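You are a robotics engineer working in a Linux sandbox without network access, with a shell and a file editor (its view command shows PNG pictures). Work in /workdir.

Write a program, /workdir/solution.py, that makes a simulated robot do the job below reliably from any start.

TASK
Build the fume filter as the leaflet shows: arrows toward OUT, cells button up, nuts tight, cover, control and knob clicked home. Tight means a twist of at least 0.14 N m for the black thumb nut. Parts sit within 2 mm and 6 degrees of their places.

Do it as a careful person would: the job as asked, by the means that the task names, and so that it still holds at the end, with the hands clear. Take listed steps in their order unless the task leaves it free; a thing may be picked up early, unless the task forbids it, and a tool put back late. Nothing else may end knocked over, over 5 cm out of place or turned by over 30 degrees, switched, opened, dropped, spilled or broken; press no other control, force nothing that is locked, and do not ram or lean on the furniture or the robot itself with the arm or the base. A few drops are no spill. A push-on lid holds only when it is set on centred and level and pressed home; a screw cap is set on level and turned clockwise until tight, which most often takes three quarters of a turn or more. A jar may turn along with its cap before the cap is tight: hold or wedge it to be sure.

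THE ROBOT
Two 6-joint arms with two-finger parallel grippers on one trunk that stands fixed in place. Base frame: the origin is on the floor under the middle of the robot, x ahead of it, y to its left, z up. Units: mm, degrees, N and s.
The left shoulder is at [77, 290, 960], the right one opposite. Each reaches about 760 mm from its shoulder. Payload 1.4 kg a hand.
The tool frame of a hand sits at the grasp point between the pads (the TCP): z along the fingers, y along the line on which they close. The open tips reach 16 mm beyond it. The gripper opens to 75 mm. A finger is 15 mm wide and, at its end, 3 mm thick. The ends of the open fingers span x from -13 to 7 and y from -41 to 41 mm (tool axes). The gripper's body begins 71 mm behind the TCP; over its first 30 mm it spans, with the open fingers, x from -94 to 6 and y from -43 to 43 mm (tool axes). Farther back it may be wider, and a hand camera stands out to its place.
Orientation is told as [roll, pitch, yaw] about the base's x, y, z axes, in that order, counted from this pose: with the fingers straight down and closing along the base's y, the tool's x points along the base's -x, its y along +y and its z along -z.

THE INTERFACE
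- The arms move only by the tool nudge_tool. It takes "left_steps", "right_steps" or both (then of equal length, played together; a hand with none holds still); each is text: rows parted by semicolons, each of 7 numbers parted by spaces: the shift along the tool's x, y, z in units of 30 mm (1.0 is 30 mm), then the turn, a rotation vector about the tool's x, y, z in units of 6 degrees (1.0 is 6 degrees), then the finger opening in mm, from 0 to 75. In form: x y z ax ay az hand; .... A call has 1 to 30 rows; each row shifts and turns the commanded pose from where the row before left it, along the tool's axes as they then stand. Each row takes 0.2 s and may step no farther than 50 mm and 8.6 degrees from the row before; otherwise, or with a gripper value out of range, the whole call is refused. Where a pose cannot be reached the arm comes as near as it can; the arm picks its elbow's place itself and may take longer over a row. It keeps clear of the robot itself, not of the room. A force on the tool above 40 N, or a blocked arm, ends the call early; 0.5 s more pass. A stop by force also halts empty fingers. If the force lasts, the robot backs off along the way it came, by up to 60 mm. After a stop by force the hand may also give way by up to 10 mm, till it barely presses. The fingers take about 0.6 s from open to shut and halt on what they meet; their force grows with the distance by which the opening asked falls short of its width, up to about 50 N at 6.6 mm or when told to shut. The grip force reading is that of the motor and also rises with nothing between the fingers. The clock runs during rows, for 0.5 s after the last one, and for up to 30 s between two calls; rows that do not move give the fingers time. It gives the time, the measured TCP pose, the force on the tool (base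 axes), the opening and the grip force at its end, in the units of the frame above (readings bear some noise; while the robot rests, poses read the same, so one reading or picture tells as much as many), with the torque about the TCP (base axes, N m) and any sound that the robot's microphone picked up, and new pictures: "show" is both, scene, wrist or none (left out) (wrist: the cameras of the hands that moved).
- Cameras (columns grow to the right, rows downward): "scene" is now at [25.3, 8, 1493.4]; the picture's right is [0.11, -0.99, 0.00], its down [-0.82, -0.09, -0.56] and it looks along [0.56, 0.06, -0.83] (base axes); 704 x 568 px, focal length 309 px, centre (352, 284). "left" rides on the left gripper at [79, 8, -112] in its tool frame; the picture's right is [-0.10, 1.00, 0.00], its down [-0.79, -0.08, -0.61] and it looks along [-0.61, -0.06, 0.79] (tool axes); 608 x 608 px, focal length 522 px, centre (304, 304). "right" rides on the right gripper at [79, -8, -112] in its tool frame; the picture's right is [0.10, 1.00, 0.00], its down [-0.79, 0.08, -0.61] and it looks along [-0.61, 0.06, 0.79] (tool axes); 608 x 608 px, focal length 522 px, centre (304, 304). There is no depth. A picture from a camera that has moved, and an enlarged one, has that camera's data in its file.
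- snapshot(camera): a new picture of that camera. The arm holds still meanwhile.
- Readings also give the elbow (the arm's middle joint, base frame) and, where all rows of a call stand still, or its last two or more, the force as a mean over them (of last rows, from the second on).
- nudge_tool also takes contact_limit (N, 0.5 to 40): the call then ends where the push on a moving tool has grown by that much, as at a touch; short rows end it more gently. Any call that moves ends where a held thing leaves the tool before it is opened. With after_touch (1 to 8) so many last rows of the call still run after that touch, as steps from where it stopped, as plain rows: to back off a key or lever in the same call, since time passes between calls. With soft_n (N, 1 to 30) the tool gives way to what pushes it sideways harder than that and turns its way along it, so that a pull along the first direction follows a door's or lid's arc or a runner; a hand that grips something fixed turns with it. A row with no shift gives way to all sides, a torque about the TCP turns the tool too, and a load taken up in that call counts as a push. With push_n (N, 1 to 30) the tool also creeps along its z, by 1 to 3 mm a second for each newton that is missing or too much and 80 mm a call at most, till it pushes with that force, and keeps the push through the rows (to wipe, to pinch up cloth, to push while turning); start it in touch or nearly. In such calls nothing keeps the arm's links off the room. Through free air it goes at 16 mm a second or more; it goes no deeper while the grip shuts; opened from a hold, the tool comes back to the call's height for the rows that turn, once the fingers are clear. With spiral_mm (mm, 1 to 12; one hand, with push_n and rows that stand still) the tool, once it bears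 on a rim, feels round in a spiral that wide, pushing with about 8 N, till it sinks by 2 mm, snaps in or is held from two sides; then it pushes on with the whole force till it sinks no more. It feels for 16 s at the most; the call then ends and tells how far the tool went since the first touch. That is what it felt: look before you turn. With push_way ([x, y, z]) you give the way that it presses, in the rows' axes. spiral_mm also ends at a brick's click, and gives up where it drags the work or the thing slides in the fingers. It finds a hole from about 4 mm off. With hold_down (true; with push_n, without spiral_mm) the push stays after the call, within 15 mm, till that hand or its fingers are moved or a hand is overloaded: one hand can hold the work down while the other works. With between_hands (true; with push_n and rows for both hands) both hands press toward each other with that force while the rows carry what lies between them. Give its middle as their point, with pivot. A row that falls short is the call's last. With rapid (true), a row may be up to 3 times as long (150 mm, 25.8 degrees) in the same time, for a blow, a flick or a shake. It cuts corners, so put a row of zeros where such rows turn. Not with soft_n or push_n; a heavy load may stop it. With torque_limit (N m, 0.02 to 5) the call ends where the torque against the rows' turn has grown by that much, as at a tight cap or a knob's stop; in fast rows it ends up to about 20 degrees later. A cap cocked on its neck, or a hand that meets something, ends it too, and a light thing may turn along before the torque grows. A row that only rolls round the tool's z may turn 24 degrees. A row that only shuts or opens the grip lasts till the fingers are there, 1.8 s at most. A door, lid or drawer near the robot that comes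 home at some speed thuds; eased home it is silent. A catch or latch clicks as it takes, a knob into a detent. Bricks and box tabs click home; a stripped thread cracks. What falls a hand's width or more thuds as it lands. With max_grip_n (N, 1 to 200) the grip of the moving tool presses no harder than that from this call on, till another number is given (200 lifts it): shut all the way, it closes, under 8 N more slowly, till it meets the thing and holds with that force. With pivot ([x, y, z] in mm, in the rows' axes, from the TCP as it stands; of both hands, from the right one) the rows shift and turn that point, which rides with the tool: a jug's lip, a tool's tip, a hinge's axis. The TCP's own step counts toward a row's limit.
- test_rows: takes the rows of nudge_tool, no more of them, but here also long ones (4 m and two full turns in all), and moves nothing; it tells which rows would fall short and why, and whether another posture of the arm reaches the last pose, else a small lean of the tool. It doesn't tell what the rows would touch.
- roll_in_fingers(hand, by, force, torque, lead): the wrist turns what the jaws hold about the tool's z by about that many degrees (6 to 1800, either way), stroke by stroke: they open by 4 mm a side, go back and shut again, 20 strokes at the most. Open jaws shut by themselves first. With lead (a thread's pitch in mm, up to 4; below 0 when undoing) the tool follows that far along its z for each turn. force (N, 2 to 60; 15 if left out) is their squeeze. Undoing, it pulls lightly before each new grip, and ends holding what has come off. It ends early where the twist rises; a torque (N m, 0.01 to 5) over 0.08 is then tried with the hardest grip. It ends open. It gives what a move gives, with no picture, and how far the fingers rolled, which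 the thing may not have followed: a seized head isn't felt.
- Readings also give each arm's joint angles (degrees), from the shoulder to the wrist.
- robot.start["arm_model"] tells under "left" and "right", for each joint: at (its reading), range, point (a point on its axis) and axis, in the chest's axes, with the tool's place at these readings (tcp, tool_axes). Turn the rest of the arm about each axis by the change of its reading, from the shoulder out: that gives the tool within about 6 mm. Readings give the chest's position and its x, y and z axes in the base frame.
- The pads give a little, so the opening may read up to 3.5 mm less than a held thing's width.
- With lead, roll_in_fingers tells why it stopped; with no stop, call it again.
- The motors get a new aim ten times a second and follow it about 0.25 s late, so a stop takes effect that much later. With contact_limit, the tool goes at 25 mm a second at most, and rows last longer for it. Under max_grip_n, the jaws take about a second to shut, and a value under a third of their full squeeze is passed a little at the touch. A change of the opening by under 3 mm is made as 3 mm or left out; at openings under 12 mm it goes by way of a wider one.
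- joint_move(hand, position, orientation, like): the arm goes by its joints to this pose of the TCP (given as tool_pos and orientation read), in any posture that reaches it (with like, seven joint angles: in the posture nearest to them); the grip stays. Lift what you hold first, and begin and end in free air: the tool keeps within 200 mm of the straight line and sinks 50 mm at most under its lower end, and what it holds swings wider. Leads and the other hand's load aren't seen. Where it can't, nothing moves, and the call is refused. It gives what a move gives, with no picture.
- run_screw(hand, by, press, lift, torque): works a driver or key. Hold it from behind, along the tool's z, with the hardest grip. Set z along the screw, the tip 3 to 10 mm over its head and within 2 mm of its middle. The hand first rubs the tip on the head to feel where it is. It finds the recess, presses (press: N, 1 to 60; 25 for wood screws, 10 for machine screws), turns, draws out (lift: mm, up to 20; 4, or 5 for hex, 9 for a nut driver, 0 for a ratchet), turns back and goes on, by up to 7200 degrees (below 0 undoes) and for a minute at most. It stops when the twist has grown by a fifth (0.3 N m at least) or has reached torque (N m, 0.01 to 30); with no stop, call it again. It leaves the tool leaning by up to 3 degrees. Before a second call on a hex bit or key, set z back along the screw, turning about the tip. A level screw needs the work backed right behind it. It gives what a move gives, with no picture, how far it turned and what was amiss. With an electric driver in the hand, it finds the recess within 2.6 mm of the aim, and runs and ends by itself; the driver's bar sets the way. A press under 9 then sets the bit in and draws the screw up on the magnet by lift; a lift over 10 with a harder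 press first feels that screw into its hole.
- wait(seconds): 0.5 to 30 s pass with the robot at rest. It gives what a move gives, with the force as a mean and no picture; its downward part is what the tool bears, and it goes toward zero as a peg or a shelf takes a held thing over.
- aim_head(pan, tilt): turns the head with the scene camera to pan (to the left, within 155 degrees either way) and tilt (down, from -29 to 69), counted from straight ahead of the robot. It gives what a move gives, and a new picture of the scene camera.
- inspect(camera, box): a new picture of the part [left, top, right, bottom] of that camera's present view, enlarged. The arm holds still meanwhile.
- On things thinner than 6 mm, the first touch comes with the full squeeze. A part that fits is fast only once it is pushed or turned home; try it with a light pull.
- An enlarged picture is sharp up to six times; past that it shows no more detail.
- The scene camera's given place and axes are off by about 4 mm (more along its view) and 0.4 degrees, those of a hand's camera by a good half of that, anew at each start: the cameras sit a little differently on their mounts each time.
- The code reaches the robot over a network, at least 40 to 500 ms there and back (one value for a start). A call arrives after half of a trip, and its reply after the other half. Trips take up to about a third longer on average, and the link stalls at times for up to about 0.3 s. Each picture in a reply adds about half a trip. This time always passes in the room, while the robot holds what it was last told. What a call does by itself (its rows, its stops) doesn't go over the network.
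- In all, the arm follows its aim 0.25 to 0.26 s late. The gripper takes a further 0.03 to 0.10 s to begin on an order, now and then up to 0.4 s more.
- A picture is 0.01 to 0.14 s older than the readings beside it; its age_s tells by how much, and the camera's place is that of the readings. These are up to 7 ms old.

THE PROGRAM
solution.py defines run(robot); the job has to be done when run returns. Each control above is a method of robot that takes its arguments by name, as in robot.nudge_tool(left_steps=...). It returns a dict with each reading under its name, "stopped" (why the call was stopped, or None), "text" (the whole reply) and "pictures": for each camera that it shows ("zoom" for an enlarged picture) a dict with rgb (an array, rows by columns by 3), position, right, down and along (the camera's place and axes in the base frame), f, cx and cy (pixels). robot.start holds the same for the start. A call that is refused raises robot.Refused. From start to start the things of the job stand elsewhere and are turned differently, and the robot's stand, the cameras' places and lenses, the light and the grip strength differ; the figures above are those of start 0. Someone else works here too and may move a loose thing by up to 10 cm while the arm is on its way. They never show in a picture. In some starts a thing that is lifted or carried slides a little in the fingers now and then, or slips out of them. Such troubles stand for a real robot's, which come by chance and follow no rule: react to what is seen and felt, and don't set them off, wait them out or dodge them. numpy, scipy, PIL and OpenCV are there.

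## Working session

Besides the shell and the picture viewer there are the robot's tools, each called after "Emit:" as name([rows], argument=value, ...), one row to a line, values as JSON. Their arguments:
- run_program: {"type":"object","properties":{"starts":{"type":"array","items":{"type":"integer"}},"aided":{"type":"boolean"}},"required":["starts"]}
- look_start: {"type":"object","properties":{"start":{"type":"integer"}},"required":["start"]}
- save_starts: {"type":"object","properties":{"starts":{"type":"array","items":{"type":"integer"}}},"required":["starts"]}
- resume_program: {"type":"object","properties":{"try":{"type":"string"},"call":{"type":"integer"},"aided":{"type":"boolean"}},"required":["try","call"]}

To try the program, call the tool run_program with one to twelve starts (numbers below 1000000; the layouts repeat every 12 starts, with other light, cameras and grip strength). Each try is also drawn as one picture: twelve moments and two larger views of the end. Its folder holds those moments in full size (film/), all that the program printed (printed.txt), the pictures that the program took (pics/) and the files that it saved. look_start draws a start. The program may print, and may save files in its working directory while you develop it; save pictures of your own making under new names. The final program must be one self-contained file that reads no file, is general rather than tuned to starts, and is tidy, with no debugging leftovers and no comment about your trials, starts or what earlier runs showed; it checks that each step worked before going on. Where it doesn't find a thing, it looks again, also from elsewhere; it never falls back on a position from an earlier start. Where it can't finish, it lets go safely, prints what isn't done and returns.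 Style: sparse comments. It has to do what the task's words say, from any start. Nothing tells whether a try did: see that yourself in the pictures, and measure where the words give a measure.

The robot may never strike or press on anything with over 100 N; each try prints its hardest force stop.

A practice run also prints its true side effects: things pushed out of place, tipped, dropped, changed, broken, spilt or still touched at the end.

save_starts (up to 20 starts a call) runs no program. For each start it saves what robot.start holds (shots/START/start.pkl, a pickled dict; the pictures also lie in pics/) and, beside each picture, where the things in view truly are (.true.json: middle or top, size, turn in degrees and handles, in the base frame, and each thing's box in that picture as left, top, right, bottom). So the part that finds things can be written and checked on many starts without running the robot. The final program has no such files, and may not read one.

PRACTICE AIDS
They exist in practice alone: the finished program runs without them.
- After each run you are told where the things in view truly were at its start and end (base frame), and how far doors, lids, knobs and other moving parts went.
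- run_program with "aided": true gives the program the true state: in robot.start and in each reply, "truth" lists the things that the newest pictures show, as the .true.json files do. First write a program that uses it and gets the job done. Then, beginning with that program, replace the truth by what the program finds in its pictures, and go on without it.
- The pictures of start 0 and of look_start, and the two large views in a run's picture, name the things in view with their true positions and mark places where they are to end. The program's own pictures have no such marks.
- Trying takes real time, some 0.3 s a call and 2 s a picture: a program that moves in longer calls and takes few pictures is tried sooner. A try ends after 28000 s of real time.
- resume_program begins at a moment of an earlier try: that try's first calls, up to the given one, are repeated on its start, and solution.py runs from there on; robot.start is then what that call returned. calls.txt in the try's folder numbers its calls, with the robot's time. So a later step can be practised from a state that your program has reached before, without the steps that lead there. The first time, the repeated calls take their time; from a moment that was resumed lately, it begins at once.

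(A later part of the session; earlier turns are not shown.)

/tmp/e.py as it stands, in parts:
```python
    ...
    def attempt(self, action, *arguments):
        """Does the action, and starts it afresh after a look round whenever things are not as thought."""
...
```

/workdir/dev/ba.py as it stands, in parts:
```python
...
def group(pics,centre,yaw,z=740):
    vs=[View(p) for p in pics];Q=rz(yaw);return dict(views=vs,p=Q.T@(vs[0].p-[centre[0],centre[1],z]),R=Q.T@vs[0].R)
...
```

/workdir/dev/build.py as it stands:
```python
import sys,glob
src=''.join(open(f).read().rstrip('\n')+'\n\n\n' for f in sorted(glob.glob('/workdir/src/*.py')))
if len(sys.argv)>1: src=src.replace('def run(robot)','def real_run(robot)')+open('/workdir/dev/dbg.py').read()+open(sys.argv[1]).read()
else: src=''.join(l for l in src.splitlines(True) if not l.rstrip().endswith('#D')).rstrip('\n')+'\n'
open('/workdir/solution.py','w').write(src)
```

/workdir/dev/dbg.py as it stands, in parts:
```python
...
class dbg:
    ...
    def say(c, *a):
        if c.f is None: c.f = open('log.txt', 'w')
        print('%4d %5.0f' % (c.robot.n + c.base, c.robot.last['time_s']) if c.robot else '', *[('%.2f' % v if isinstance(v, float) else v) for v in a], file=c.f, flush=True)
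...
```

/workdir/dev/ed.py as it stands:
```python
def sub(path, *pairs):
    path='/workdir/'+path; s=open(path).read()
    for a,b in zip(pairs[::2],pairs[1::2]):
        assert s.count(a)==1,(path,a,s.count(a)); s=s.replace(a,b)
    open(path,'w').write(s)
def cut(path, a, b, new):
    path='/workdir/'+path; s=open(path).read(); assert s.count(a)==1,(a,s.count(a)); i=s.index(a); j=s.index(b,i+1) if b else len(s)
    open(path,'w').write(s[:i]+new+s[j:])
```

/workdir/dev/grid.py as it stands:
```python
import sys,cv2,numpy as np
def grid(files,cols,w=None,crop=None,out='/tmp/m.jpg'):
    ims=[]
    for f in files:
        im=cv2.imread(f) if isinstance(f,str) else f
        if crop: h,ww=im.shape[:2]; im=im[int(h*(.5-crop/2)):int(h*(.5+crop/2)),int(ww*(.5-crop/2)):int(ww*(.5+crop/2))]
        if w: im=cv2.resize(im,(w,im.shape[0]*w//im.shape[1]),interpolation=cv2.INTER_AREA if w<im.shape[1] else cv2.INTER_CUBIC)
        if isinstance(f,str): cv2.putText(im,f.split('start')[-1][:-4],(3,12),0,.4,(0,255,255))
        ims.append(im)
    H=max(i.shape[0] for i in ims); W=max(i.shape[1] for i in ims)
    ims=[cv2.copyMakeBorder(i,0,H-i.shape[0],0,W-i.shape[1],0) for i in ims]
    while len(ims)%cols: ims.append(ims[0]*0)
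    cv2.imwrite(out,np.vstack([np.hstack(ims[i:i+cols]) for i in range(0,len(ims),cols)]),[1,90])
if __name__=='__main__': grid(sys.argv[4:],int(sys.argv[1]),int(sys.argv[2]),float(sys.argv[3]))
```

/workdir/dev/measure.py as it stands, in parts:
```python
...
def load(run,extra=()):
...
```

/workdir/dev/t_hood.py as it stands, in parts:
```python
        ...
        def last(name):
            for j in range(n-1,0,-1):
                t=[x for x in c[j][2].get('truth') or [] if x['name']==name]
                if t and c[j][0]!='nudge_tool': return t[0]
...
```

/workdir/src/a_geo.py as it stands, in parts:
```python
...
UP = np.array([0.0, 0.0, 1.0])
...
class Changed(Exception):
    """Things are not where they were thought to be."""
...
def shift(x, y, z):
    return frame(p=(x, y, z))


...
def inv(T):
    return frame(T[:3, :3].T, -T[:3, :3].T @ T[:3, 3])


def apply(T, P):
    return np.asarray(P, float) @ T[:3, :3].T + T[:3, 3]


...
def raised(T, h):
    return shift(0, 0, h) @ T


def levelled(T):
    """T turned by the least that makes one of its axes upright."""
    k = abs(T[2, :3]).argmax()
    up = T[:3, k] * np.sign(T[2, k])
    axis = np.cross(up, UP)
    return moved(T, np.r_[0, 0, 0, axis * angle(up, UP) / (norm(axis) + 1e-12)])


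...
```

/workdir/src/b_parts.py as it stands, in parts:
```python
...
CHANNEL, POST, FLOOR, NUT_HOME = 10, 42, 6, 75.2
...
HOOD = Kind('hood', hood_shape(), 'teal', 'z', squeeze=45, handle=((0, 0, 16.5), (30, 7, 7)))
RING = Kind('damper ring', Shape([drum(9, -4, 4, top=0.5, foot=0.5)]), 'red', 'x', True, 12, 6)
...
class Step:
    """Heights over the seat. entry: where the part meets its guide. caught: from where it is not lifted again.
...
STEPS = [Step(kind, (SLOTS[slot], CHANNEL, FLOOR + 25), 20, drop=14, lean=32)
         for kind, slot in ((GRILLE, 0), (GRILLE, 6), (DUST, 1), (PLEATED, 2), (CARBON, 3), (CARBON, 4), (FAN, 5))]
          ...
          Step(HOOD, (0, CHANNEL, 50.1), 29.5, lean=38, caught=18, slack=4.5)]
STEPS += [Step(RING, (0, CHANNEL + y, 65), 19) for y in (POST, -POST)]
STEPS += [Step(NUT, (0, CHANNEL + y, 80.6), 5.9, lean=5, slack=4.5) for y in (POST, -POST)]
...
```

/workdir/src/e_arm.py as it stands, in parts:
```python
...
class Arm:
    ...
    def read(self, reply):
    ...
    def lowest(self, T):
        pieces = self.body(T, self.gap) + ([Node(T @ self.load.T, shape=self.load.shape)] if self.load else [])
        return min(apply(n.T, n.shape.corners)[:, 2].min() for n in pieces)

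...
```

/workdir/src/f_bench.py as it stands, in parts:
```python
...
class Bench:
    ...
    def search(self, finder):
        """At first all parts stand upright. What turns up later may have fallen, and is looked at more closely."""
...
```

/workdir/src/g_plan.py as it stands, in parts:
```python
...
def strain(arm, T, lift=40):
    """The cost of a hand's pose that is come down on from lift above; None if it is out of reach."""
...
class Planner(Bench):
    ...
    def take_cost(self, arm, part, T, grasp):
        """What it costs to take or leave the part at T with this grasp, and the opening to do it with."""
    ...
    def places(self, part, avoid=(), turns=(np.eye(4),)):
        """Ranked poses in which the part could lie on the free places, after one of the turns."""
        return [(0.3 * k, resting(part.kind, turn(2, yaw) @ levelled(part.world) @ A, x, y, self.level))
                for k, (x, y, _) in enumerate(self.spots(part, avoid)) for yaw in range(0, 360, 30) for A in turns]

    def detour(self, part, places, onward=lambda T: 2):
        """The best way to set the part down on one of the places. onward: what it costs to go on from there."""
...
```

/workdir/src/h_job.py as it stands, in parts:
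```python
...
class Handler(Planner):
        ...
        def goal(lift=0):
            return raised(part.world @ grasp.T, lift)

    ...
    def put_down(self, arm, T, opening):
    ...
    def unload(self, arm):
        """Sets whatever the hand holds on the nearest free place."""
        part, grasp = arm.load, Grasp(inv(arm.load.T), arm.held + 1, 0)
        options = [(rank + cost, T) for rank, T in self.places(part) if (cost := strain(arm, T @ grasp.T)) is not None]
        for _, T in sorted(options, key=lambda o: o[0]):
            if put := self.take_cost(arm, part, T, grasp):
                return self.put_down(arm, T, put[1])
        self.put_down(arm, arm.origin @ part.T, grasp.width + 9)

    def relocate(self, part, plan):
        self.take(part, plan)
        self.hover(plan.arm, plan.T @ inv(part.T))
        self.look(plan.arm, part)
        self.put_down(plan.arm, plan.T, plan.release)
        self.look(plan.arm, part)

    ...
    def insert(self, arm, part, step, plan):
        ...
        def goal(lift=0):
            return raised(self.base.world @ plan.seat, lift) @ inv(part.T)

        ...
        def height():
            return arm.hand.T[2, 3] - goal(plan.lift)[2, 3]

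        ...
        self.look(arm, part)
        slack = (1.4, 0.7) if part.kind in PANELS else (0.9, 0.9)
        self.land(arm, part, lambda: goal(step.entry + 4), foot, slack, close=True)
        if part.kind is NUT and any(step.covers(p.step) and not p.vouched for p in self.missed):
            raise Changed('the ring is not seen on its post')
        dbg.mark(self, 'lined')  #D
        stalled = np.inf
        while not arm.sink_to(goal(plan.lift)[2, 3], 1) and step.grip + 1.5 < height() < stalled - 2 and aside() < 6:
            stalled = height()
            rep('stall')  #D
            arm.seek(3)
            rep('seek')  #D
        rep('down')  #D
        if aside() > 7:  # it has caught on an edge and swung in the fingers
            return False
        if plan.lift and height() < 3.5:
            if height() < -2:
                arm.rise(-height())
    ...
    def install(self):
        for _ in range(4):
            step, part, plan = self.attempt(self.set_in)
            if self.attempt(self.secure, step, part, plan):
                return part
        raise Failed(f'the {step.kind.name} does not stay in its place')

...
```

View /tmp/m.jpg

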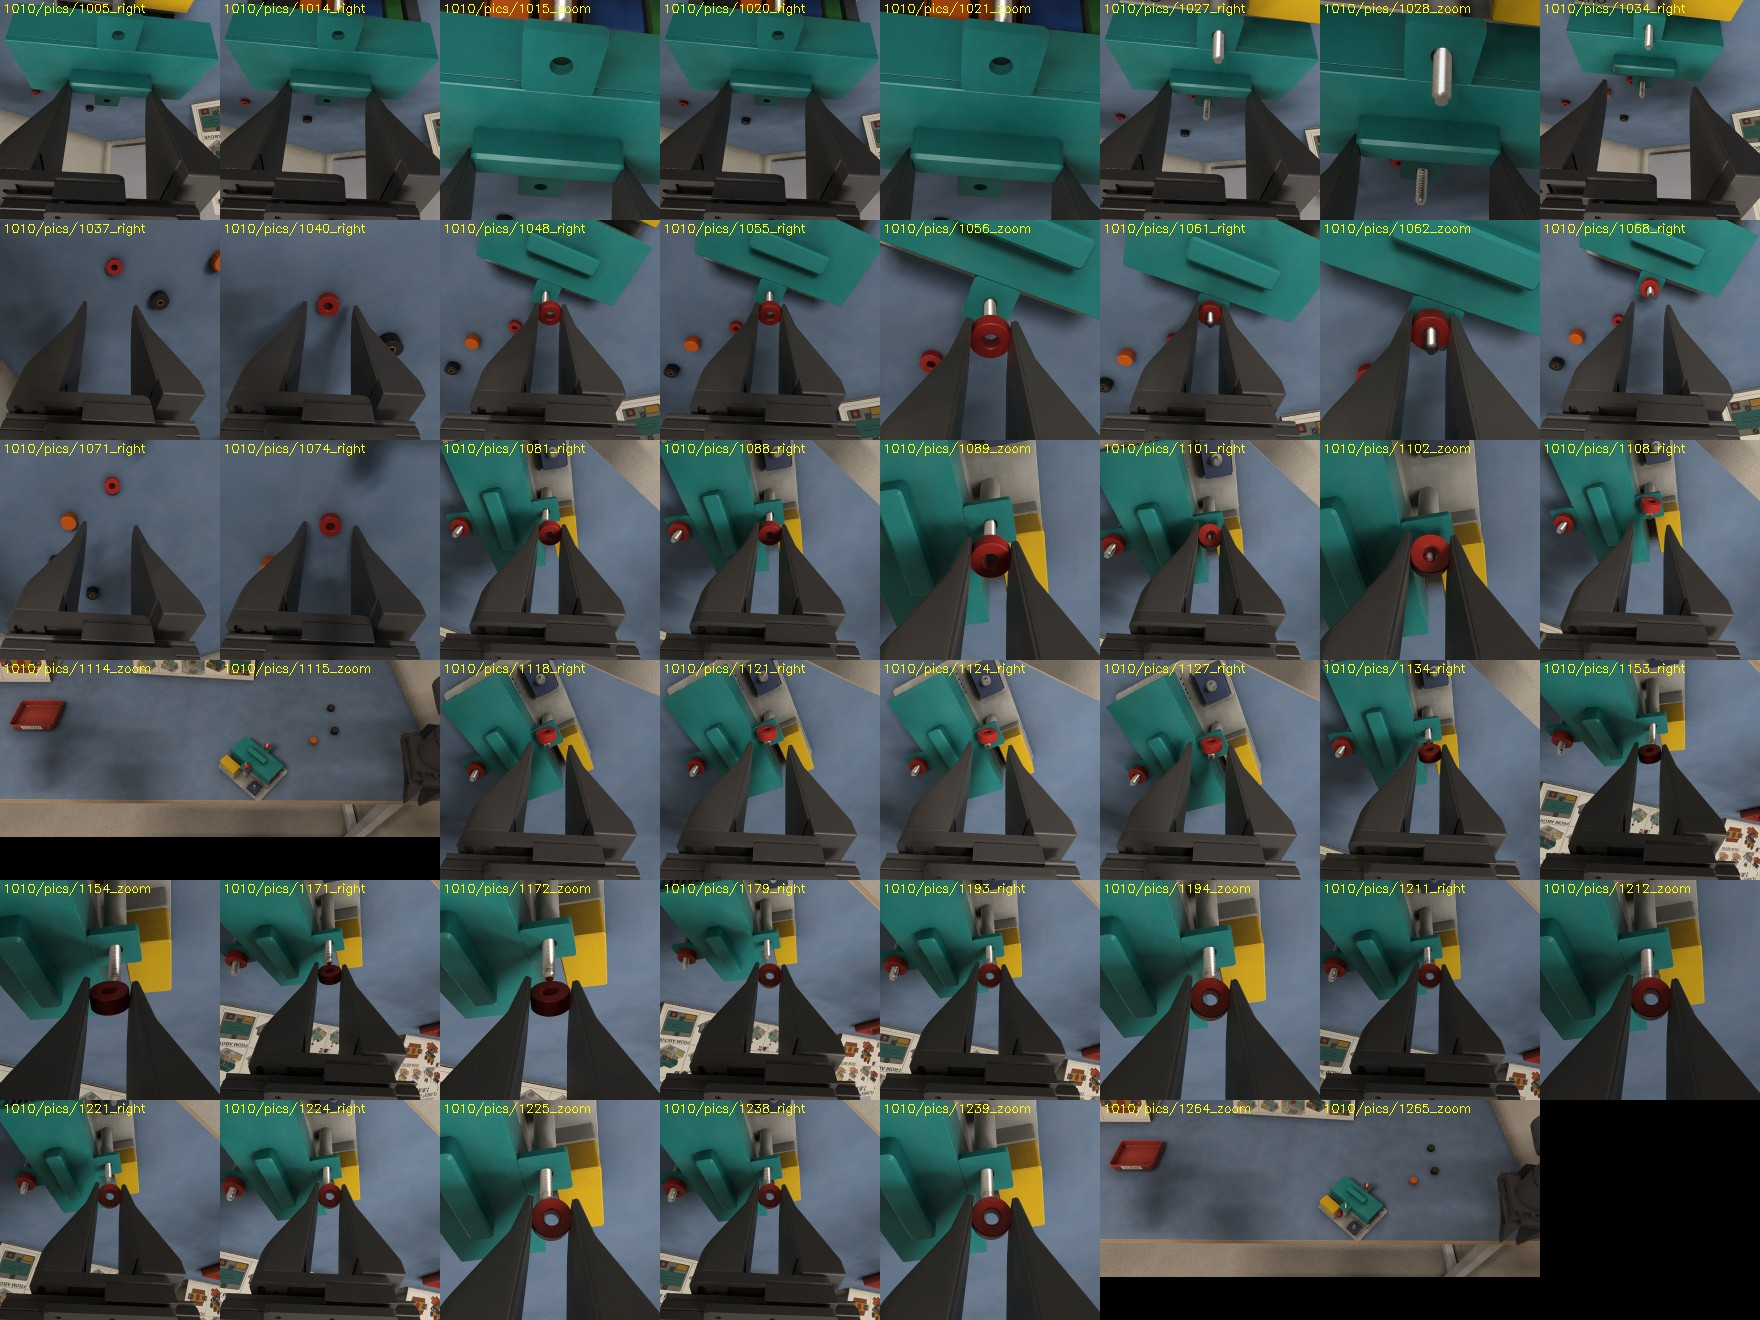

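```bash
cd /workdir && cat > /tmp/t6.py <<'E'
import glob,re,numpy as np,collections
cnt=collections.Counter(); st=collections.Counter(); gaps=[]; downs=collections.defaultdict(list)
for f in sorted(glob.glob('runs/04[0-6]_start*/log.txt')+glob.glob('runs/03[6-9]_start*/log.txt')):
    L=open(f).read().split('\n'); cur=None
    for i,l in enumerate(L):
        if ' fetch ' in l: cur=re.search(r'fetch ([a-z ]*)\[',l).group(1).strip(); arm=re.search(r'\] (\w+)',l).group(1); lean=float(l.split()[-1])
        if 'MARK lined' in l: cnt[cur]+=1
        if '   stall ' in l: st[cur]+=1
        if cur=='damper ring':
            if ' gap ' in l: gaps.append([float(x) for x in l.split()[3:6]])
            if '   down ' in l: downs[arm].append([float(x) for x in re.search(r'\[([^\]]*)\]',l).group(1).split()][:3]+[lean])
            if '   stall ' in l:
                print(f[5:-8],arm,lean); [print('    ',x[:130]) for x in L[i-2:i+7] if 'look' not in x and 'MARK' not in x]
print({k:(st[k],v) for k,v in cnt.items()})
g=np.array(gaps); print(g.mean(0),g.std(0),g.min(0),g.max(0))
for a,d in downs.items(): d=np.array(d); print(a,len(d),d.mean(0).round(1),d.std(0).round(1),np.sort(d[:,2])[-6:], collections.Counter(d[:,3].round()))
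E
python /tmp/t6.py | cut -c1-250 | tail -70; d=runs/048_start1010/pics; python dev/grid.py 4 400 0.6 $d/1089_zoom.png $d/1102_zoom.png $d/1108_right.png $d/1056_zoom.png
```

```text
041_start106 left 19.99
      807  1506  landed [-0.7 -0.5 -0.7 -0.6 -0.9 -0.4] 0.92
      808  1508    stall [-0.3 -0.2 16.2 -0.5 -1.  -0.4] [-0.2  1.8  1.2 -1.8 -0.7 -0.3] [-0.57, 0.21, 5.94]
      809  1512    > nudge_tool the left tool went since the first touch: [-0.3, 0.5, -18.6] | stopped in row 1 (left hand): it sank an
      810  1513    seek [-1.  -0.3 -1.6 -0.5 -1.  -0.5] [0. 0. 0. 0. 0. 0.] None
      810  1513    down [-1.  -0.3 -1.6 -0.5 -1.  -0.5] [0. 0. 0. 0. 0. 0.] None
      811  1514    press 5.00 [-0.6  0.4 -1.2] [1.63, -1.42, 7.53]
043_start120 left 10.0
     1163  2304  landed [ 0.3  0.4  0.  -0.8 -1.1 -0.1] 0.73
     1165  2310    stall [ 2.6 -1.8 10.2 -1.6 -1.7 -0.2] [-0.2  2.9  1.3 -1.7 -0.6 -0.4] [2.51, -3.44, 11.37]
     1166  2324    > nudge_tool the left tool went since the first touch: [2.8, -2.5, -14.3] | stopped in row 1 (left hand): it sank an
     1167  2326    seek [ 4.8 -5.8 -2.1 -3.  -2.6 -0.4] [0. 0. 0. 0. 0. 0.] None
     1167  2326    down [ 4.8 -5.8 -2.1 -3.  -2.6 -0.4] [0. 0. 0. 0. 0. 0.] None
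     1168  2328    press 5.00 [ 0.3  1.4 -1.8] [-0.04, 0.02, 6.74]
{'grille': (42, 102), 'dust filter': (16, 53), 'pleated filter': (1, 49), 'carbon cartridge': (10, 97), 'fan': (4, 50), 'cell': (1, 98), 'cell cover': (0, 44), 'speed control': (16, 47), 'hood': (16, 54), 'damper ring': (2, 92), 'thumb nut': (0, 85),
[17.19561404 18.05       11.79736842] [1.63508866e-01 3.19744231e-14 1.95445782e+00] [16.8  18.05  7.8 ] [17.5  18.05 16.  ]
right 89 [-0.2  0.1 -0.3  5.8] [0.6 0.5 0.7 6.1] [0.8 0.8 0.8 0.8 0.9 0.9] Counter({np.float64(0.0): 43, np.float64(10.0): 40, np.float64(20.0): 6})
left 3 [ 1.1 -1.7 -1.4 13.3] [2.6 2.9 0.7 4.7] [-2.1 -1.6 -0.4] Counter({np.float64(10.0): 2, np.float64(20.0): 1})
```

View /tmp/m.jpg

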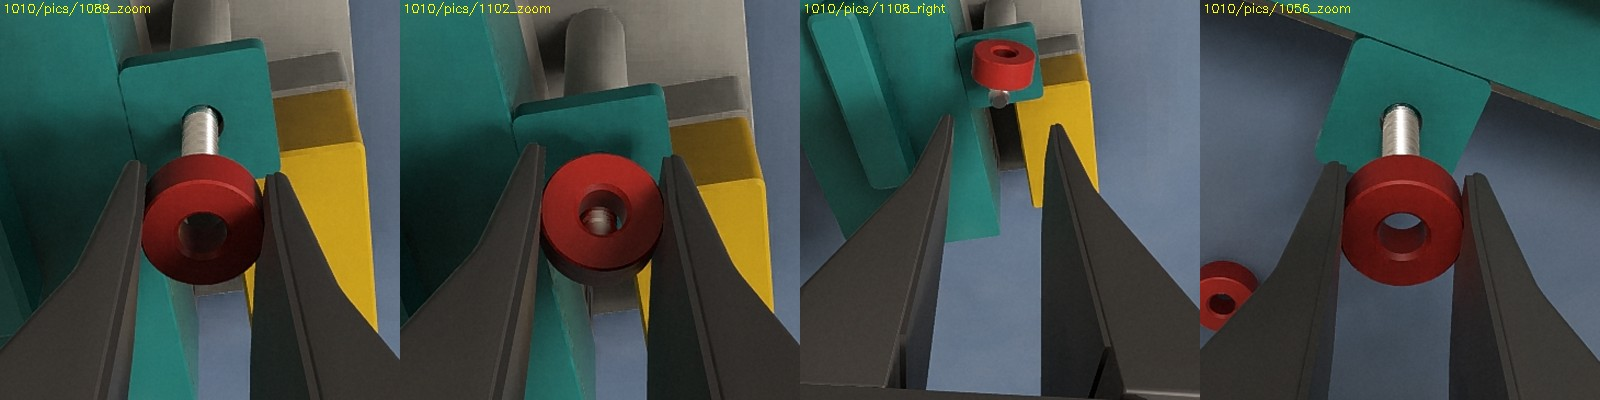

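```bash
cd /workdir && cat dev/x5.py; grep -h -A1 " take cell \[" runs/046_start*/log.txt | grep gap | head -4; cat > /tmp/e2.py <<'E'
exec(open('/workdir/dev/ed.py').read())
sub('src/b_parts.py',"Step(RING, (0, CHANNEL + y, 65), 19)","Step(RING, (0, CHANNEL + y, 65), 19, caught=5)")
sub('src/h_job.py',
"""            stalled = height()
""","""            if part.kind is RING:  # it swings in the fingers if it is pushed about
                raise Changed('the ring has caught on its stud')
            stalled = height()
""",
"""        options = [(rank + cost, T) for rank, T in self.places(part) if (cost := strain(arm, T @ grasp.T)) is not None]
        for _, T in sorted(options, key=lambda o: o[0]):
            if put := self.take_cost(arm, part, T, grasp):
                return self.put_down(arm, T, put[1])
""","""        for tilt in (np.eye(4), inv(levelled(part.world)) @ part.world):
            options = [(rank + cost, T) for rank, T in self.places(part, turns=[tilt])
                       if (cost := strain(arm, T @ grasp.T)) is not None]
            for _, T in sorted(options, key=lambda o: o[0]):
                T = raised(T, self.level + 1 - arm.lowest(T @ grasp.T))
                if put := self.take_cost(arm, part, T, grasp):
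                    return self.put_down(arm, T, put[1])
""")
E
python /tmp/e2.py
```

```text
def go(robot):
    """Thief harness: takes a seated part out again and leaves the model as it was."""
    rng = np.random.default_rng(int(abs(robot.start['left_tool_pos'][0] * 10)))
    todo = [int(rng.choice([0, 2])), 7, int(rng.choice([12, 13])), 14]
    real_install = Handler.install
    def install(B):
        part = real_install(B)
        if (k := STEPS.index(part.step)) in todo:
            todo.remove(k)
            step, seat = part.step, part.seat
            near = B.places(part)[36:60] or B.places(part)
            if plan := B.detour(part, near):
                part.step = None
                try: B.relocate(part, plan)
                except Changed as e:
                    dbg.say('DROP theft failed', e); B.withdraw(); B.stale = True
                    return part
                dbg.say('DROP stolen', k, part.kind.name, part.world[:3, 3])
                part.attach(B.base)
                part.step, part.seat, part.T, part.vouched = step, seat, seat, False
        return part
    Handler.install = install
    real_run(robot)
 480   860  gap 16.80 18.05 26.30
 521   938  gap 17.10 18.05 21.40
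 514   782  gap 17.00 18.05 22.70
 568   867  gap 17.00 18.05 21.00
```

```bash
cd /workdir && cat > dev/x6.py <<'E'
def go(robot):
    """Ring harness: hood, then rings again and again, each first try with a forced miss."""
    seed = int(abs(robot.start['left_tool_pos'][0] * 10)); rng = np.random.default_rng(seed)
    STEPS[:] = [s for s in STEPS if s.kind in (HOOD, RING)]
    B = Handler(robot); miss = []
    real_land = Handler.land
    def land(B, arm, target, goal, point, slack, close=False):
        if arm.load and arm.load.kind is RING and miss:
            d = miss.pop()
            real_land(B, arm, target, lambda: shift(*d, 0) @ goal(), point, (0.7, 0.7), close)
            e = apply(arm.hand.T, point()) - apply(goal(), point())
            dbg.say('DROP forced', arm.side, RING.squeeze, 'along %.1f across %.1f' % (e @ np.cross(UP, arm.hand.T[:3, 1]), e @ arm.hand.T[:3, 1]))
        else: real_land(B, arm, target, goal, point, slack, close)
    Handler.land = land
    B.attempt(B.begin); B.install()
    for k in range(5):
        for j in range(2):
            RING.squeeze = (12, 25)[(k + j) % 2]
            a = rng.uniform(0, 2 * np.pi); miss[:] = [rng.uniform(1.4, 2.6) * np.array([np.cos(a), np.sin(a)])]
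            B.install()
        if k == 4 or robot.last['time_s'] > 2000: break
        for part in [p for p in B.parts if p.kind is RING]:
            def off():
                if part in B.parts and part.parent is B.base:
                    B.relocate(part, B.detour(part, B.places(part)))
            part.step = None
            B.attempt(off)
E
python dev/build.py dev/x6.py
```

```text
(no output)
```

Emit:
run_program(starts=[158,159,160,161,164,166], aided=true)

```text
start 158: the program ran to its end; ended at 1727 s after 1215 calls; force stops 0; side effects: none; picture: runs/049_start158/film.png
truly, at the start (base frame, mm): filter base middle [559.0, 47.0, 780.0], turned -99.0 degrees; filter grille middle [500.0, 342.0, 765.0], turned -66.0 degrees; dust filter middle [570.0, 190.0, 765.0], turned -121.0 degrees; pleated filter middle [601.0, 322.0, 765.0], turned -121.0 degrees; carbon cartridge middle [391.0, 270.0, 765.0], turned -58.0 degrees; carbon cartridge middle [669.0, 209.0, 765.0], turned -75.0 degrees; filter fan middle [560.0, 258.0, 765.0], turned -56.0 degrees; filter grille middle [650.0, 163.0, 765.0], turned -103.0 degrees; filter hood middle [621.0, -162.0, 764.0], turned -96.0 degrees; battery cell middle [386.0, 54.0, 758.0], turned -75.0 degrees; damper ring middle [517.0, -172.0, 744.0], turned -114.0 degrees; battery cell middle [401.0, 99.0, 758.0], turned -72.0 degrees; black thumb nut middle [643.0, -320.0, 747.0], turned -113.0 degrees; black thumb nut middle [553.0, -314.0, 747.0], turned -124.0 degrees; cell cover middle [444.0, -223.0, 752.0], turned -106.0 degrees; speed control middle [435.0, -79.0, 755.0], turned -82.0 degrees
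truly, at the end (base frame, mm): filter base middle [427.0, -55.0, 780.0], turned -133.0 degrees; filter grille middle [500.0, 342.0, 765.0], turned -66.0 degrees; dust filter middle [570.0, 190.0, 765.0], turned -121.0 degrees; pleated filter middle [601.0, 322.0, 765.0], turned -121.0 degrees; carbon cartridge middle [391.0, 270.0, 765.0], turned -58.0 degrees; carbon cartridge middle [669.0, 209.0, 765.0], turned -75.0 degrees; filter fan middle [560.0, 258.0, 765.0], turned -56.0 degrees; filter grille middle [650.0, 163.0, 765.0], turned -103.0 degrees; filter hood middle [434.0, -62.0, 790.0], turned -133.0 degrees; damper ring middle [404.0, -32.0, 805.0], turned -74.0 degrees; battery cell middle [386.0, 54.0, 758.0], turned -75.0 degrees; damper ring middle [465.0, -91.0, 805.0], turned -156.0 degrees; battery cell middle [401.0, 99.0, 758.0], turned -72.0 degrees; black thumb nut middle [553.0, -314.0, 747.0], turned -124.0 degrees; cell cover middle [444.0, -223.0, 752.0], turned -106.0 degrees; speed knob middle [399.0, -198.0, 747.0], turned -154.0 degrees

start 159: the program ran to its end; ended at 3064 s after 1789 calls; force stops 0; side effects: fume ring on the floor; picture: runs/049_start159/film.png
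truly, at the start (base frame, mm): filter base middle [559.0, 22.0, 780.0], turned -64.0 degrees; dust filter middle [396.0, 207.0, 765.0], turned -102.0 degrees; pleated filter middle [535.0, 356.0, 765.0], turned -61.0 degrees; carbon cartridge middle [422.0, 258.0, 765.0], turned -95.0 degrees; carbon cartridge middle [679.0, 191.0, 765.0], turned -82.0 degrees; filter fan middle [601.0, 259.0, 765.0], turned -109.0 degrees; filter grille middle [677.0, 147.0, 765.0], turned -93.0 degrees; filter hood middle [720.0, -197.0, 764.0], turned -88.0 degrees; damper ring middle [392.0, -28.0, 744.0], turned -102.0 degrees; battery cell middle [395.0, 90.0, 758.0], turned -117.0 degrees; damper ring middle [516.0, -122.0, 744.0], turned -72.0 degrees; battery cell middle [518.0, 213.0, 758.0], turned -92.0 degrees; black thumb nut middle [463.0, -362.0, 747.0], turned -62.0 degrees; cell cover middle [395.0, -299.0, 752.0], turned -47.0 degrees; speed control middle [386.0, -143.0, 755.0], turned -104.0 degrees; speed knob middle [476.0, -142.0, 747.0], turned -106.0 degrees
truly, at the end (base frame, mm): filter base middle [430.0, -57.0, 780.0], turned -133.0 degrees; filter grille middle [530.0, 283.0, 765.0], turned -53.0 degrees; dust filter middle [396.0, 207.0, 765.0], turned -102.0 degrees; pleated filter middle [535.0, 356.0, 765.0], turned -61.0 degrees; carbon cartridge middle [422.0, 258.0, 765.0], turned -95.0 degrees; carbon cartridge middle [679.0, 191.0, 765.0], turned -82.0 degrees; filter fan middle [601.0, 259.0, 765.0], turned -109.0 degrees; filter grille middle [677.0, 147.0, 765.0], turned -93.0 degrees; filter hood middle [437.0, -63.0, 790.0], turned -132.0 degrees; damper ring middle [468.0, -92.0, 805.0], turned -78.0 degrees; battery cell middle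 [395.0, 90.0, 758.0], turned -117.0 degrees; battery cell middle [518.0, 213.0, 758.0], turned -92.0 degrees; black thumb nut middle [572.0, -217.0, 747.0], turned -71.0 degrees; black thumb nut middle [463.0, -362.0, 747.0], turned -62.0 degrees; cell cover middle [395.0, -299.0, 752.0], turned -47.0 degrees; speed control middle [500.0, -196.0, 755.0], turned -44.0 degrees
7, in go
    B.install()
    ~~~~~~~~~^^
  File "solution.py", line 1912, in install
    step, part, plan = self.attempt(self.set_in)
                       ~~~~~~~~~~~~^^^^^^^^^^^^^
  File "solution.py", line 1985, in attempt
    raise Failed(reason)
<run_path>.Failed: no damper ring is to be seen

start 160: the program ran to its end; ended at 1389 s after 874 calls; force stops 0; side effects: none; picture: runs/049_start160/film.png
truly, at the start (base frame, mm): filter base middle [594.0, 56.0, 780.0], turned -97.0 degrees; filter grille middle [531.0, 347.0, 765.0], turned -98.0 degrees; dust filter middle [450.0, 196.0, 765.0], turned -66.0 degrees; pleated filter middle [496.0, 443.0, 765.0], turned -59.0 degrees; carbon cartridge middle [459.0, 316.0, 765.0], turned -94.0 degrees; carbon cartridge middle [561.0, 201.0, 765.0], turned -118.0 degrees; filter fan middle [676.0, 247.0, 765.0], turned -85.0 degrees; filter hood middle [646.0, -138.0, 764.0], turned -64.0 degrees; damper ring middle [485.0, -123.0, 744.0], turned -105.0 degrees; battery cell middle [368.0, 94.0, 758.0], turned -114.0 degrees; damper ring middle [527.0, -125.0, 744.0], turned -98.0 degrees; battery cell middle [475.0, 134.0, 758.0], turned -121.0 degrees; black thumb nut middle [521.0, -217.0, 747.0], turned -60.0 degrees; black thumb nut middle [571.0, -297.0, 747.0], turned -91.0 degrees; cell cover middle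 [451.0, -276.0, 752.0], turned -88.0 degrees; speed control middle [395.0, -107.0, 755.0], turned -129.0 degrees
truly, at the end (base frame, mm): filter base middle [431.0, -64.0, 780.0], turned -134.0 degrees; filter grille middle [531.0, 347.0, 765.0], turned -98.0 degrees; dust filter middle [450.0, 196.0, 765.0], turned -66.0 degrees; pleated filter middle [496.0, 443.0, 765.0], turned -59.0 degrees; carbon cartridge middle [459.0, 316.0, 765.0], turned -94.0 degrees; carbon cartridge middle [561.0, 201.0, 765.0], turned -118.0 degrees; filter fan middle [676.0, 247.0, 765.0], turned -85.0 degrees; filter grille middle [606.0, 326.0, 765.0], turned -72.0 degrees; filter hood middle [438.0, -70.0, 790.0], turned -133.0 degrees; damper ring middle [469.0, -100.0, 805.0], turned -97.0 degrees; battery cell middle [368.0, 94.0, 758.0], turned -114.0 degrees; damper ring middle [408.0, -43.0, 805.0], turned -118.0 degrees; battery cell middle [475.0, 134.0, 758.0], turned -121.0 degrees; black thumb nut middle [521.0, -217.0, 747.0], turned -60.0 degrees; black thumb nut middle [571.0, -297.0, 747.0], turned -91.0 degrees; cell cover middle [451.0, -276.0, 752.0], turned -88.0 degrees

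start 161: the program ran to its end; ended at 2024 s after 1033 calls; force stops 0; side effects: none; picture: runs/049_start161/film.png
truly, at the start (base frame, mm): filter base middle [555.0, 21.0, 780.0], turned -59.0 degrees; filter grille middle [588.0, 335.0, 765.0], turned -75.0 degrees; dust filter middle [414.0, 207.0, 765.0], turned -108.0 degrees; pleated filter middle [658.0, 330.0, 765.0], turned -87.0 degrees; carbon cartridge middle [455.0, 289.0, 765.0], turned -56.0 degrees; carbon cartridge middle [560.0, 242.0, 765.0], turned -96.0 degrees; filter fan middle [666.0, 181.0, 765.0], turned -74.0 degrees; filter grille middle [735.0, 252.0, 765.0], turned -65.0 degrees; filter hood middle [692.0, -213.0, 764.0], turned -94.0 degrees; damper ring middle [501.0, -140.0, 744.0], turned -108.0 degrees; battery cell middle [557.0, 156.0, 758.0], turned -57.0 degrees; damper ring middle [575.0, -174.0, 744.0], turned -72.0 degrees; battery cell middle [473.0, 159.0, 758.0], turned -120.0 degrees; black thumb nut middle [576.0, -280.0, 747.0], turned -65.0 degrees; black thumb nut middle [398.0, -313.0, 747.0], turned -65.0 degrees; cell cover middle [469.0, -318.0, 752.0], turned -77.0 degrees
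truly, at the end (base frame, mm): filter base middle [428.0, -58.0, 780.0], turned -134.0 degrees; filter grille middle [588.0, 335.0, 765.0], turned -75.0 degrees; dust filter middle [414.0, 207.0, 765.0], turned -108.0 degrees; pleated filter middle [658.0, 330.0, 765.0], turned -87.0 degrees; carbon cartridge middle [455.0, 289.0, 765.0], turned -56.0 degrees; carbon cartridge middle [560.0, 242.0, 765.0], turned -96.0 degrees; filter fan middle [666.0, 181.0, 765.0], turned -74.0 degrees; filter grille middle [735.0, 252.0, 765.0], turned -65.0 degrees; filter hood middle [435.0, -66.0, 790.0], turned -134.0 degrees; damper ring middle [466.0, -94.0, 805.0], turned -78.0 degrees; battery cell middle [557.0, 156.0, 758.0], turned -57.0 degrees; damper ring middle [404.0, -37.0, 805.0], turned -50.0 degrees; battery cell middle [473.0, 159.0, 758.0], turned -120.0 degrees; black thumb nut middle [576.0, -280.0, 747.0], turned -65.0 degrees; black thumb nut middle [398.0, -313.0, 747.0], turned -65.0 degrees; cell cover middle [469.0, -318.0, 752.0], turned -77.0 degrees

start 164: the program ran to its end; ended at 1497 s after 891 calls; force stops 0; side effects: none; picture: runs/049_start164/film.png
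truly, at the start (base frame, mm): filter base middle [502.0, 67.0, 780.0], turned -98.0 degrees; filter grille middle [362.0, 351.0, 765.0], turned -51.0 degrees; dust filter middle [332.0, 238.0, 765.0], turned -62.0 degrees; pleated filter middle [605.0, 395.0, 765.0], turned -79.0 degrees; carbon cartridge middle [505.0, 213.0, 765.0], turned -87.0 degrees; carbon cartridge middle [533.0, 293.0, 765.0], turned -78.0 degrees; filter fan middle [614.0, 251.0, 765.0], turned -101.0 degrees; filter grille middle [572.0, 209.0, 765.0], turned -77.0 degrees; filter hood middle [606.0, -205.0, 764.0], turned -94.0 degrees; damper ring middle [526.0, -82.0, 744.0], turned -90.0 degrees; battery cell middle [317.0, 124.0, 758.0], turned -82.0 degrees; damper ring middle [433.0, -47.0, 744.0], turned -118.0 degrees; battery cell middle [405.0, 212.0, 758.0], turned -67.0 degrees; black thumb nut middle [514.0, -193.0, 747.0], turned -96.0 degrees; black thumb nut middle [473.0, -312.0, 747.0], turned -67.0 degrees; cell cover middle [340.0, -194.0, 752.0], turned -84.0 degrees
truly, at the end (base frame, mm): filter base middle [394.0, -59.0, 780.0], turned -134.0 degrees; filter grille middle [362.0, 351.0, 765.0], turned -51.0 degrees; dust filter middle [332.0, 238.0, 765.0], turned -62.0 degrees; pleated filter middle [605.0, 395.0, 765.0], turned -79.0 degrees; carbon cartridge middle [505.0, 213.0, 765.0], turned -87.0 degrees; carbon cartridge middle [533.0, 293.0, 765.0], turned -78.0 degrees; filter fan middle [614.0, 251.0, 765.0], turned -101.0 degrees; filter grille middle [572.0, 209.0, 765.0], turned -77.0 degrees; filter hood middle [401.0, -67.0, 790.0], turned -134.0 degrees; damper ring middle [370.0, -37.0, 805.0], turned -38.0 degrees; battery cell middle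 [317.0, 124.0, 758.0], turned -82.0 degrees; damper ring middle [431.0, -96.0, 805.0], turned -81.0 degrees; battery cell middle [405.0, 212.0, 758.0], turned -67.0 degrees; black thumb nut middle [514.0, -193.0, 747.0], turned -96.0 degrees; black thumb nut middle [473.0, -312.0, 747.0], turned -67.0 degrees; cell cover middle [340.0, -194.0, 752.0], turned -84.0 degrees

start 166: the program ran to its end; ended at 1907 s after 1199 calls; force stops 0; side effects: none; picture: runs/049_start166/film.png
truly, at the start (base frame, mm): filter base middle [618.0, -9.0, 780.0], turned -94.0 degrees; filter grille middle [447.0, 368.0, 765.0], turned -66.0 degrees; dust filter middle [421.0, 208.0, 765.0], turned -59.0 degrees; pleated filter middle [582.0, 391.0, 765.0], turned -104.0 degrees; carbon cartridge middle [457.0, 292.0, 765.0], turned -95.0 degrees; carbon cartridge middle [595.0, 242.0, 765.0], turned -107.0 degrees; filter fan middle [575.0, 289.0, 765.0], turned -103.0 degrees; filter grille middle [679.0, 137.0, 765.0], turned -92.0 degrees; filter hood middle [642.0, -186.0, 764.0], turned -102.0 degrees; damper ring middle [446.0, -69.0, 744.0], turned -114.0 degrees; battery cell middle [397.0, 54.0, 758.0], turned -71.0 degrees; damper ring middle [470.0, -137.0, 744.0], turned -112.0 degrees; battery cell middle [427.0, 154.0, 758.0], turned -117.0 degrees; black thumb nut middle [515.0, -287.0, 747.0], turned -86.0 degrees; black thumb nut middle [422.0, -352.0, 747.0], turned -95.0 degrees; cell cover middle [406.0, -246.0, 752.0], turned -118.0 degrees
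truly, at the end (base frame, mm): filter base middle [418.0, -55.0, 780.0], turned -134.0 degrees; filter grille middle [447.0, 368.0, 765.0], turned -66.0 degrees; dust filter middle [421.0, 208.0, 765.0], turned -59.0 degrees; pleated filter middle [582.0, 391.0, 765.0], turned -104.0 degrees; carbon cartridge middle [457.0, 292.0, 765.0], turned -95.0 degrees; carbon cartridge middle [595.0, 242.0, 765.0], turned -107.0 degrees; filter fan middle [575.0, 289.0, 765.0], turned -103.0 degrees; filter grille middle [679.0, 137.0, 765.0], turned -92.0 degrees; filter hood middle [424.0, -62.0, 790.0], turned -133.0 degrees; damper ring middle [395.0, -33.0, 805.0], turned 163.0 degrees; battery cell middle [397.0, 54.0, 758.0], turned -71.0 degrees; damper ring middle [455.0, -91.0, 805.0], turned 24.0 degrees; battery cell middle [427.0, 154.0, 758.0], turned -117.0 degrees; black thumb nut middle [515.0, -287.0, 747.0], turned -86.0 degrees; black thumb nut middle [422.0, -352.0, 747.0], turned -95.0 degrees; cell cover middle [406.0, -246.0, 752.0], turned -118.0 degrees
```

```bash
cd /workdir; cat > dev/t_miss.py <<'E'
import glob,re,sys
for f in sorted(glob.glob(f'runs/{sys.argv[1]}_start*/log.txt')):
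    L=open(f).read().split('\n'); print('==',f[5:-8])
    idx=[i for i,l in enumerate(L) if 'DROP forced' in l]+[len(L)]
    for a,b in zip(idx,idx[1:]):
        out=[L[a].split()[0]+' '+' '.join(L[a].split()[4:]).replace('along','al').replace('across','ac').replace('right','r').replace('left','L')]
        for l in L[a+1:b]:
            if '   down ' in l or '   stall ' in l:
                v=[float(x) for x in re.search(r'\[([^\]]*)\]',l).group(1).split()]; out.append('%s(%.0f,z%.0f)'%(l.split()[2][0],(v[0]**2+v[1]**2)**.5,v[2]))
            elif 'CHANGED' in l: out.append('!'+l.split('CHANGED')[1].replace('the ','').replace('damper ','').replace('ring ','').strip()[:14])
            elif 'NOT HOME' in l: out.append('NH')
            elif ' stage ' in l: out.append('stage')
            elif 'SEAT' in l:
                m=re.search(r'true \[([^\]]*)\].*tilt (\d+)',l); out.append('S z%s t%s'%(m.group(1).split()[2],m.group(2)) if m else 'S?')
        print('  ',' '.join(out)[:200])
E
python dev/t_miss.py 049
```

```text
== 049_start158
   225 r 12 al -1.4 ac 0.5 d(2,z-1) S z65. t0
   278 r 25 al -2.0 ac -0.4 d(1,z-0) S z65. t0
   373 r 25 al -1.6 ac -0.9 d(2,z0) S z65. t0
   438 r 12 al -0.9 ac -2.1 !has caught on  d(0,z-1) S z65. t0
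   579 r 12 al 2.1 ac 0.6 !has caught on  d(1,z-0) S z65. t0
   674 r 25 al 1.1 ac 1.9 !has caught on  d(1,z0) S z65. t0
   834 r 25 al 0.7 ac 1.1 !has caught on  d(1,z1) S z65. t0
   933 r 12 al -1.4 ac 2.2 d(2,z-1) S z65. t0
   1042 r 12 al -1.2 ac -0.9 d(1,z-1) S z65. t0
   1095 r 25 al -2.5 ac -2.1 !has caught on  !has caught on  d(1,z-1) S z65. t0
== 049_start159
   314 r 12 al -1.3 ac -1.2 d(1,z-0) S z65. t0
   366 r 25 al -0.0 ac 1.8 d(1,z0) S z65. t0 !was not grippe
   509 r 25 al 0.3 ac -2.2 d(1,z-0) S z65. t0
   546 r 12 al -1.1 ac 2.0 !has caught on  d(0,z-0) S z65. t0
   697 r 12 al -0.8 ac -1.9 !has caught on  d(0,z-0) S z65. t0
   806 r 25 al 0.2 ac -1.6 d(1,z-0) S z65. t0
   922 r 25 al -0.1 ac -2.0 d(1,z0) S z65. t0
   957 r 12 al -0.8 ac -1.1 d(1,z1) S z65. t0
   1050 r 12 al 2.3 ac 1.0 d(2,z0) S z65. t0 S z65. t0 NH !no is to be se !no is to be se !no is to be se !no is to be se !no is to be se !no is to be se !no is to be se !no is to be se !no is to be se !
== 049_start160
   250 r 12 al -1.3 ac 2.3 !has caught on  d(1,z-1) S z65. t0
   324 r 25 al -2.7 ac 0.5 d(1,z-0) S z65. t0
   425 r 25 al -0.6 ac -1.8 d(1,z-1) S z65. t0
   469 r 12 al -0.3 ac 0.8 d(1,z-1) S z65. t0
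   569 r 12 al 1.1 ac -1.2 d(1,z0) S z65. t0
   598 r 25 al -1.6 ac -0.6 d(0,z-1) S z65. t0
   683 r 25 al -0.9 ac -1.4 d(1,z-2) S z65. t0
   733 r 12 al 1.4 ac -2.4 d(1,z0) S z65. t0
   829 r 12 al 0.4 ac -1.6 d(1,z-0) S z65. t0
   862 r 25 al -0.9 ac -2.2 d(2,z-1) S z65. t0
== 049_start161
   301 r 12 al -1.5 ac -0.6 d(1,z-1) S z65. t0
   341 r 25 al 2.0 ac 0.9 d(1,z-1) S z65. t0
   437 r 25 al 0.2 ac -1.0 d(0,z-1) S z65. t0
   492 r 12 al -1.4 ac -1.0 d(1,z-0) S z65. t0
   590 r 12 al 1.4 ac 0.6 d(0,z0) S z65. t0
   649 r 25 al -2.9 ac 0.1 !has caught on  d(1,z-1) S z65. t0
   812 r 25 al -1.7 ac 0.3 !has caught on  d(1,z1) S z65. t0
   976 r 12 al -0.8 ac 2.6 !has caught on  d(1,z-0) S z65. t0
== 049_start164
   187 r 12 al 1.2 ac -1.3 d(1,z-0) S z65. t0
   222 r 25 al 1.2 ac 2.2 d(2,z1) S z65. t0
   319 r 25 al 2.3 ac -0.9 d(1,z-1) S z65. t0
   355 r 12 al 2.7 ac 0.9 !has caught on  d(1,z-0) S z65. t0
   512 r 12 al -1.0 ac -0.6 d(0,z-0) S z65. t0
   545 r 25 al 0.5 ac 1.2 d(1,z0) S z65. t0
   630 r 25 al 0.1 ac 1.3 d(1,z-0) S z65. t0
   685 r 12 al 1.7 ac -1.2 d(1,z-0) S z65. t0
   792 r 12 al 2.5 ac -0.5 d(2,z-0) S z65. t0
   827 r 25 al 2.1 ac -0.7 !has caught on  d(1,z-1) S z65. t0
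== 049_start166
   273 r 12 al -0.7 ac 1.6 d(0,z-0) S z65. t0
   324 r 25 al -2.5 ac -1.0 d(1,z0) S z65. t0
   435 r 25 al 2.0 ac -0.2 !has caught on  d(0,z0) S z65. t0
   568 r 12 al -1.6 ac 0.0 d(0,z1) S z65. t0
   668 r 12 al -0.6 ac -3.0 !has caught on  d(2,z0) S z65. t0
   772 r 25 al -1.8 ac 0.3 d(1,z-0) S z65. t0 !was not grippe
   898 r 25 al 0.7 ac -1.9 !has caught on  d(1,z-0) S z65. t0
   1002 r 12 al 1.5 ac 1.4 !has caught on  d(1,z-0) S z65. t0
   1147 r 12 al 0.7 ac -1.5 d(1,z-0) S z65. t0
   1187 r 25 al 1.3 ac -0.1 d(1,z-0) S z65. t0
```

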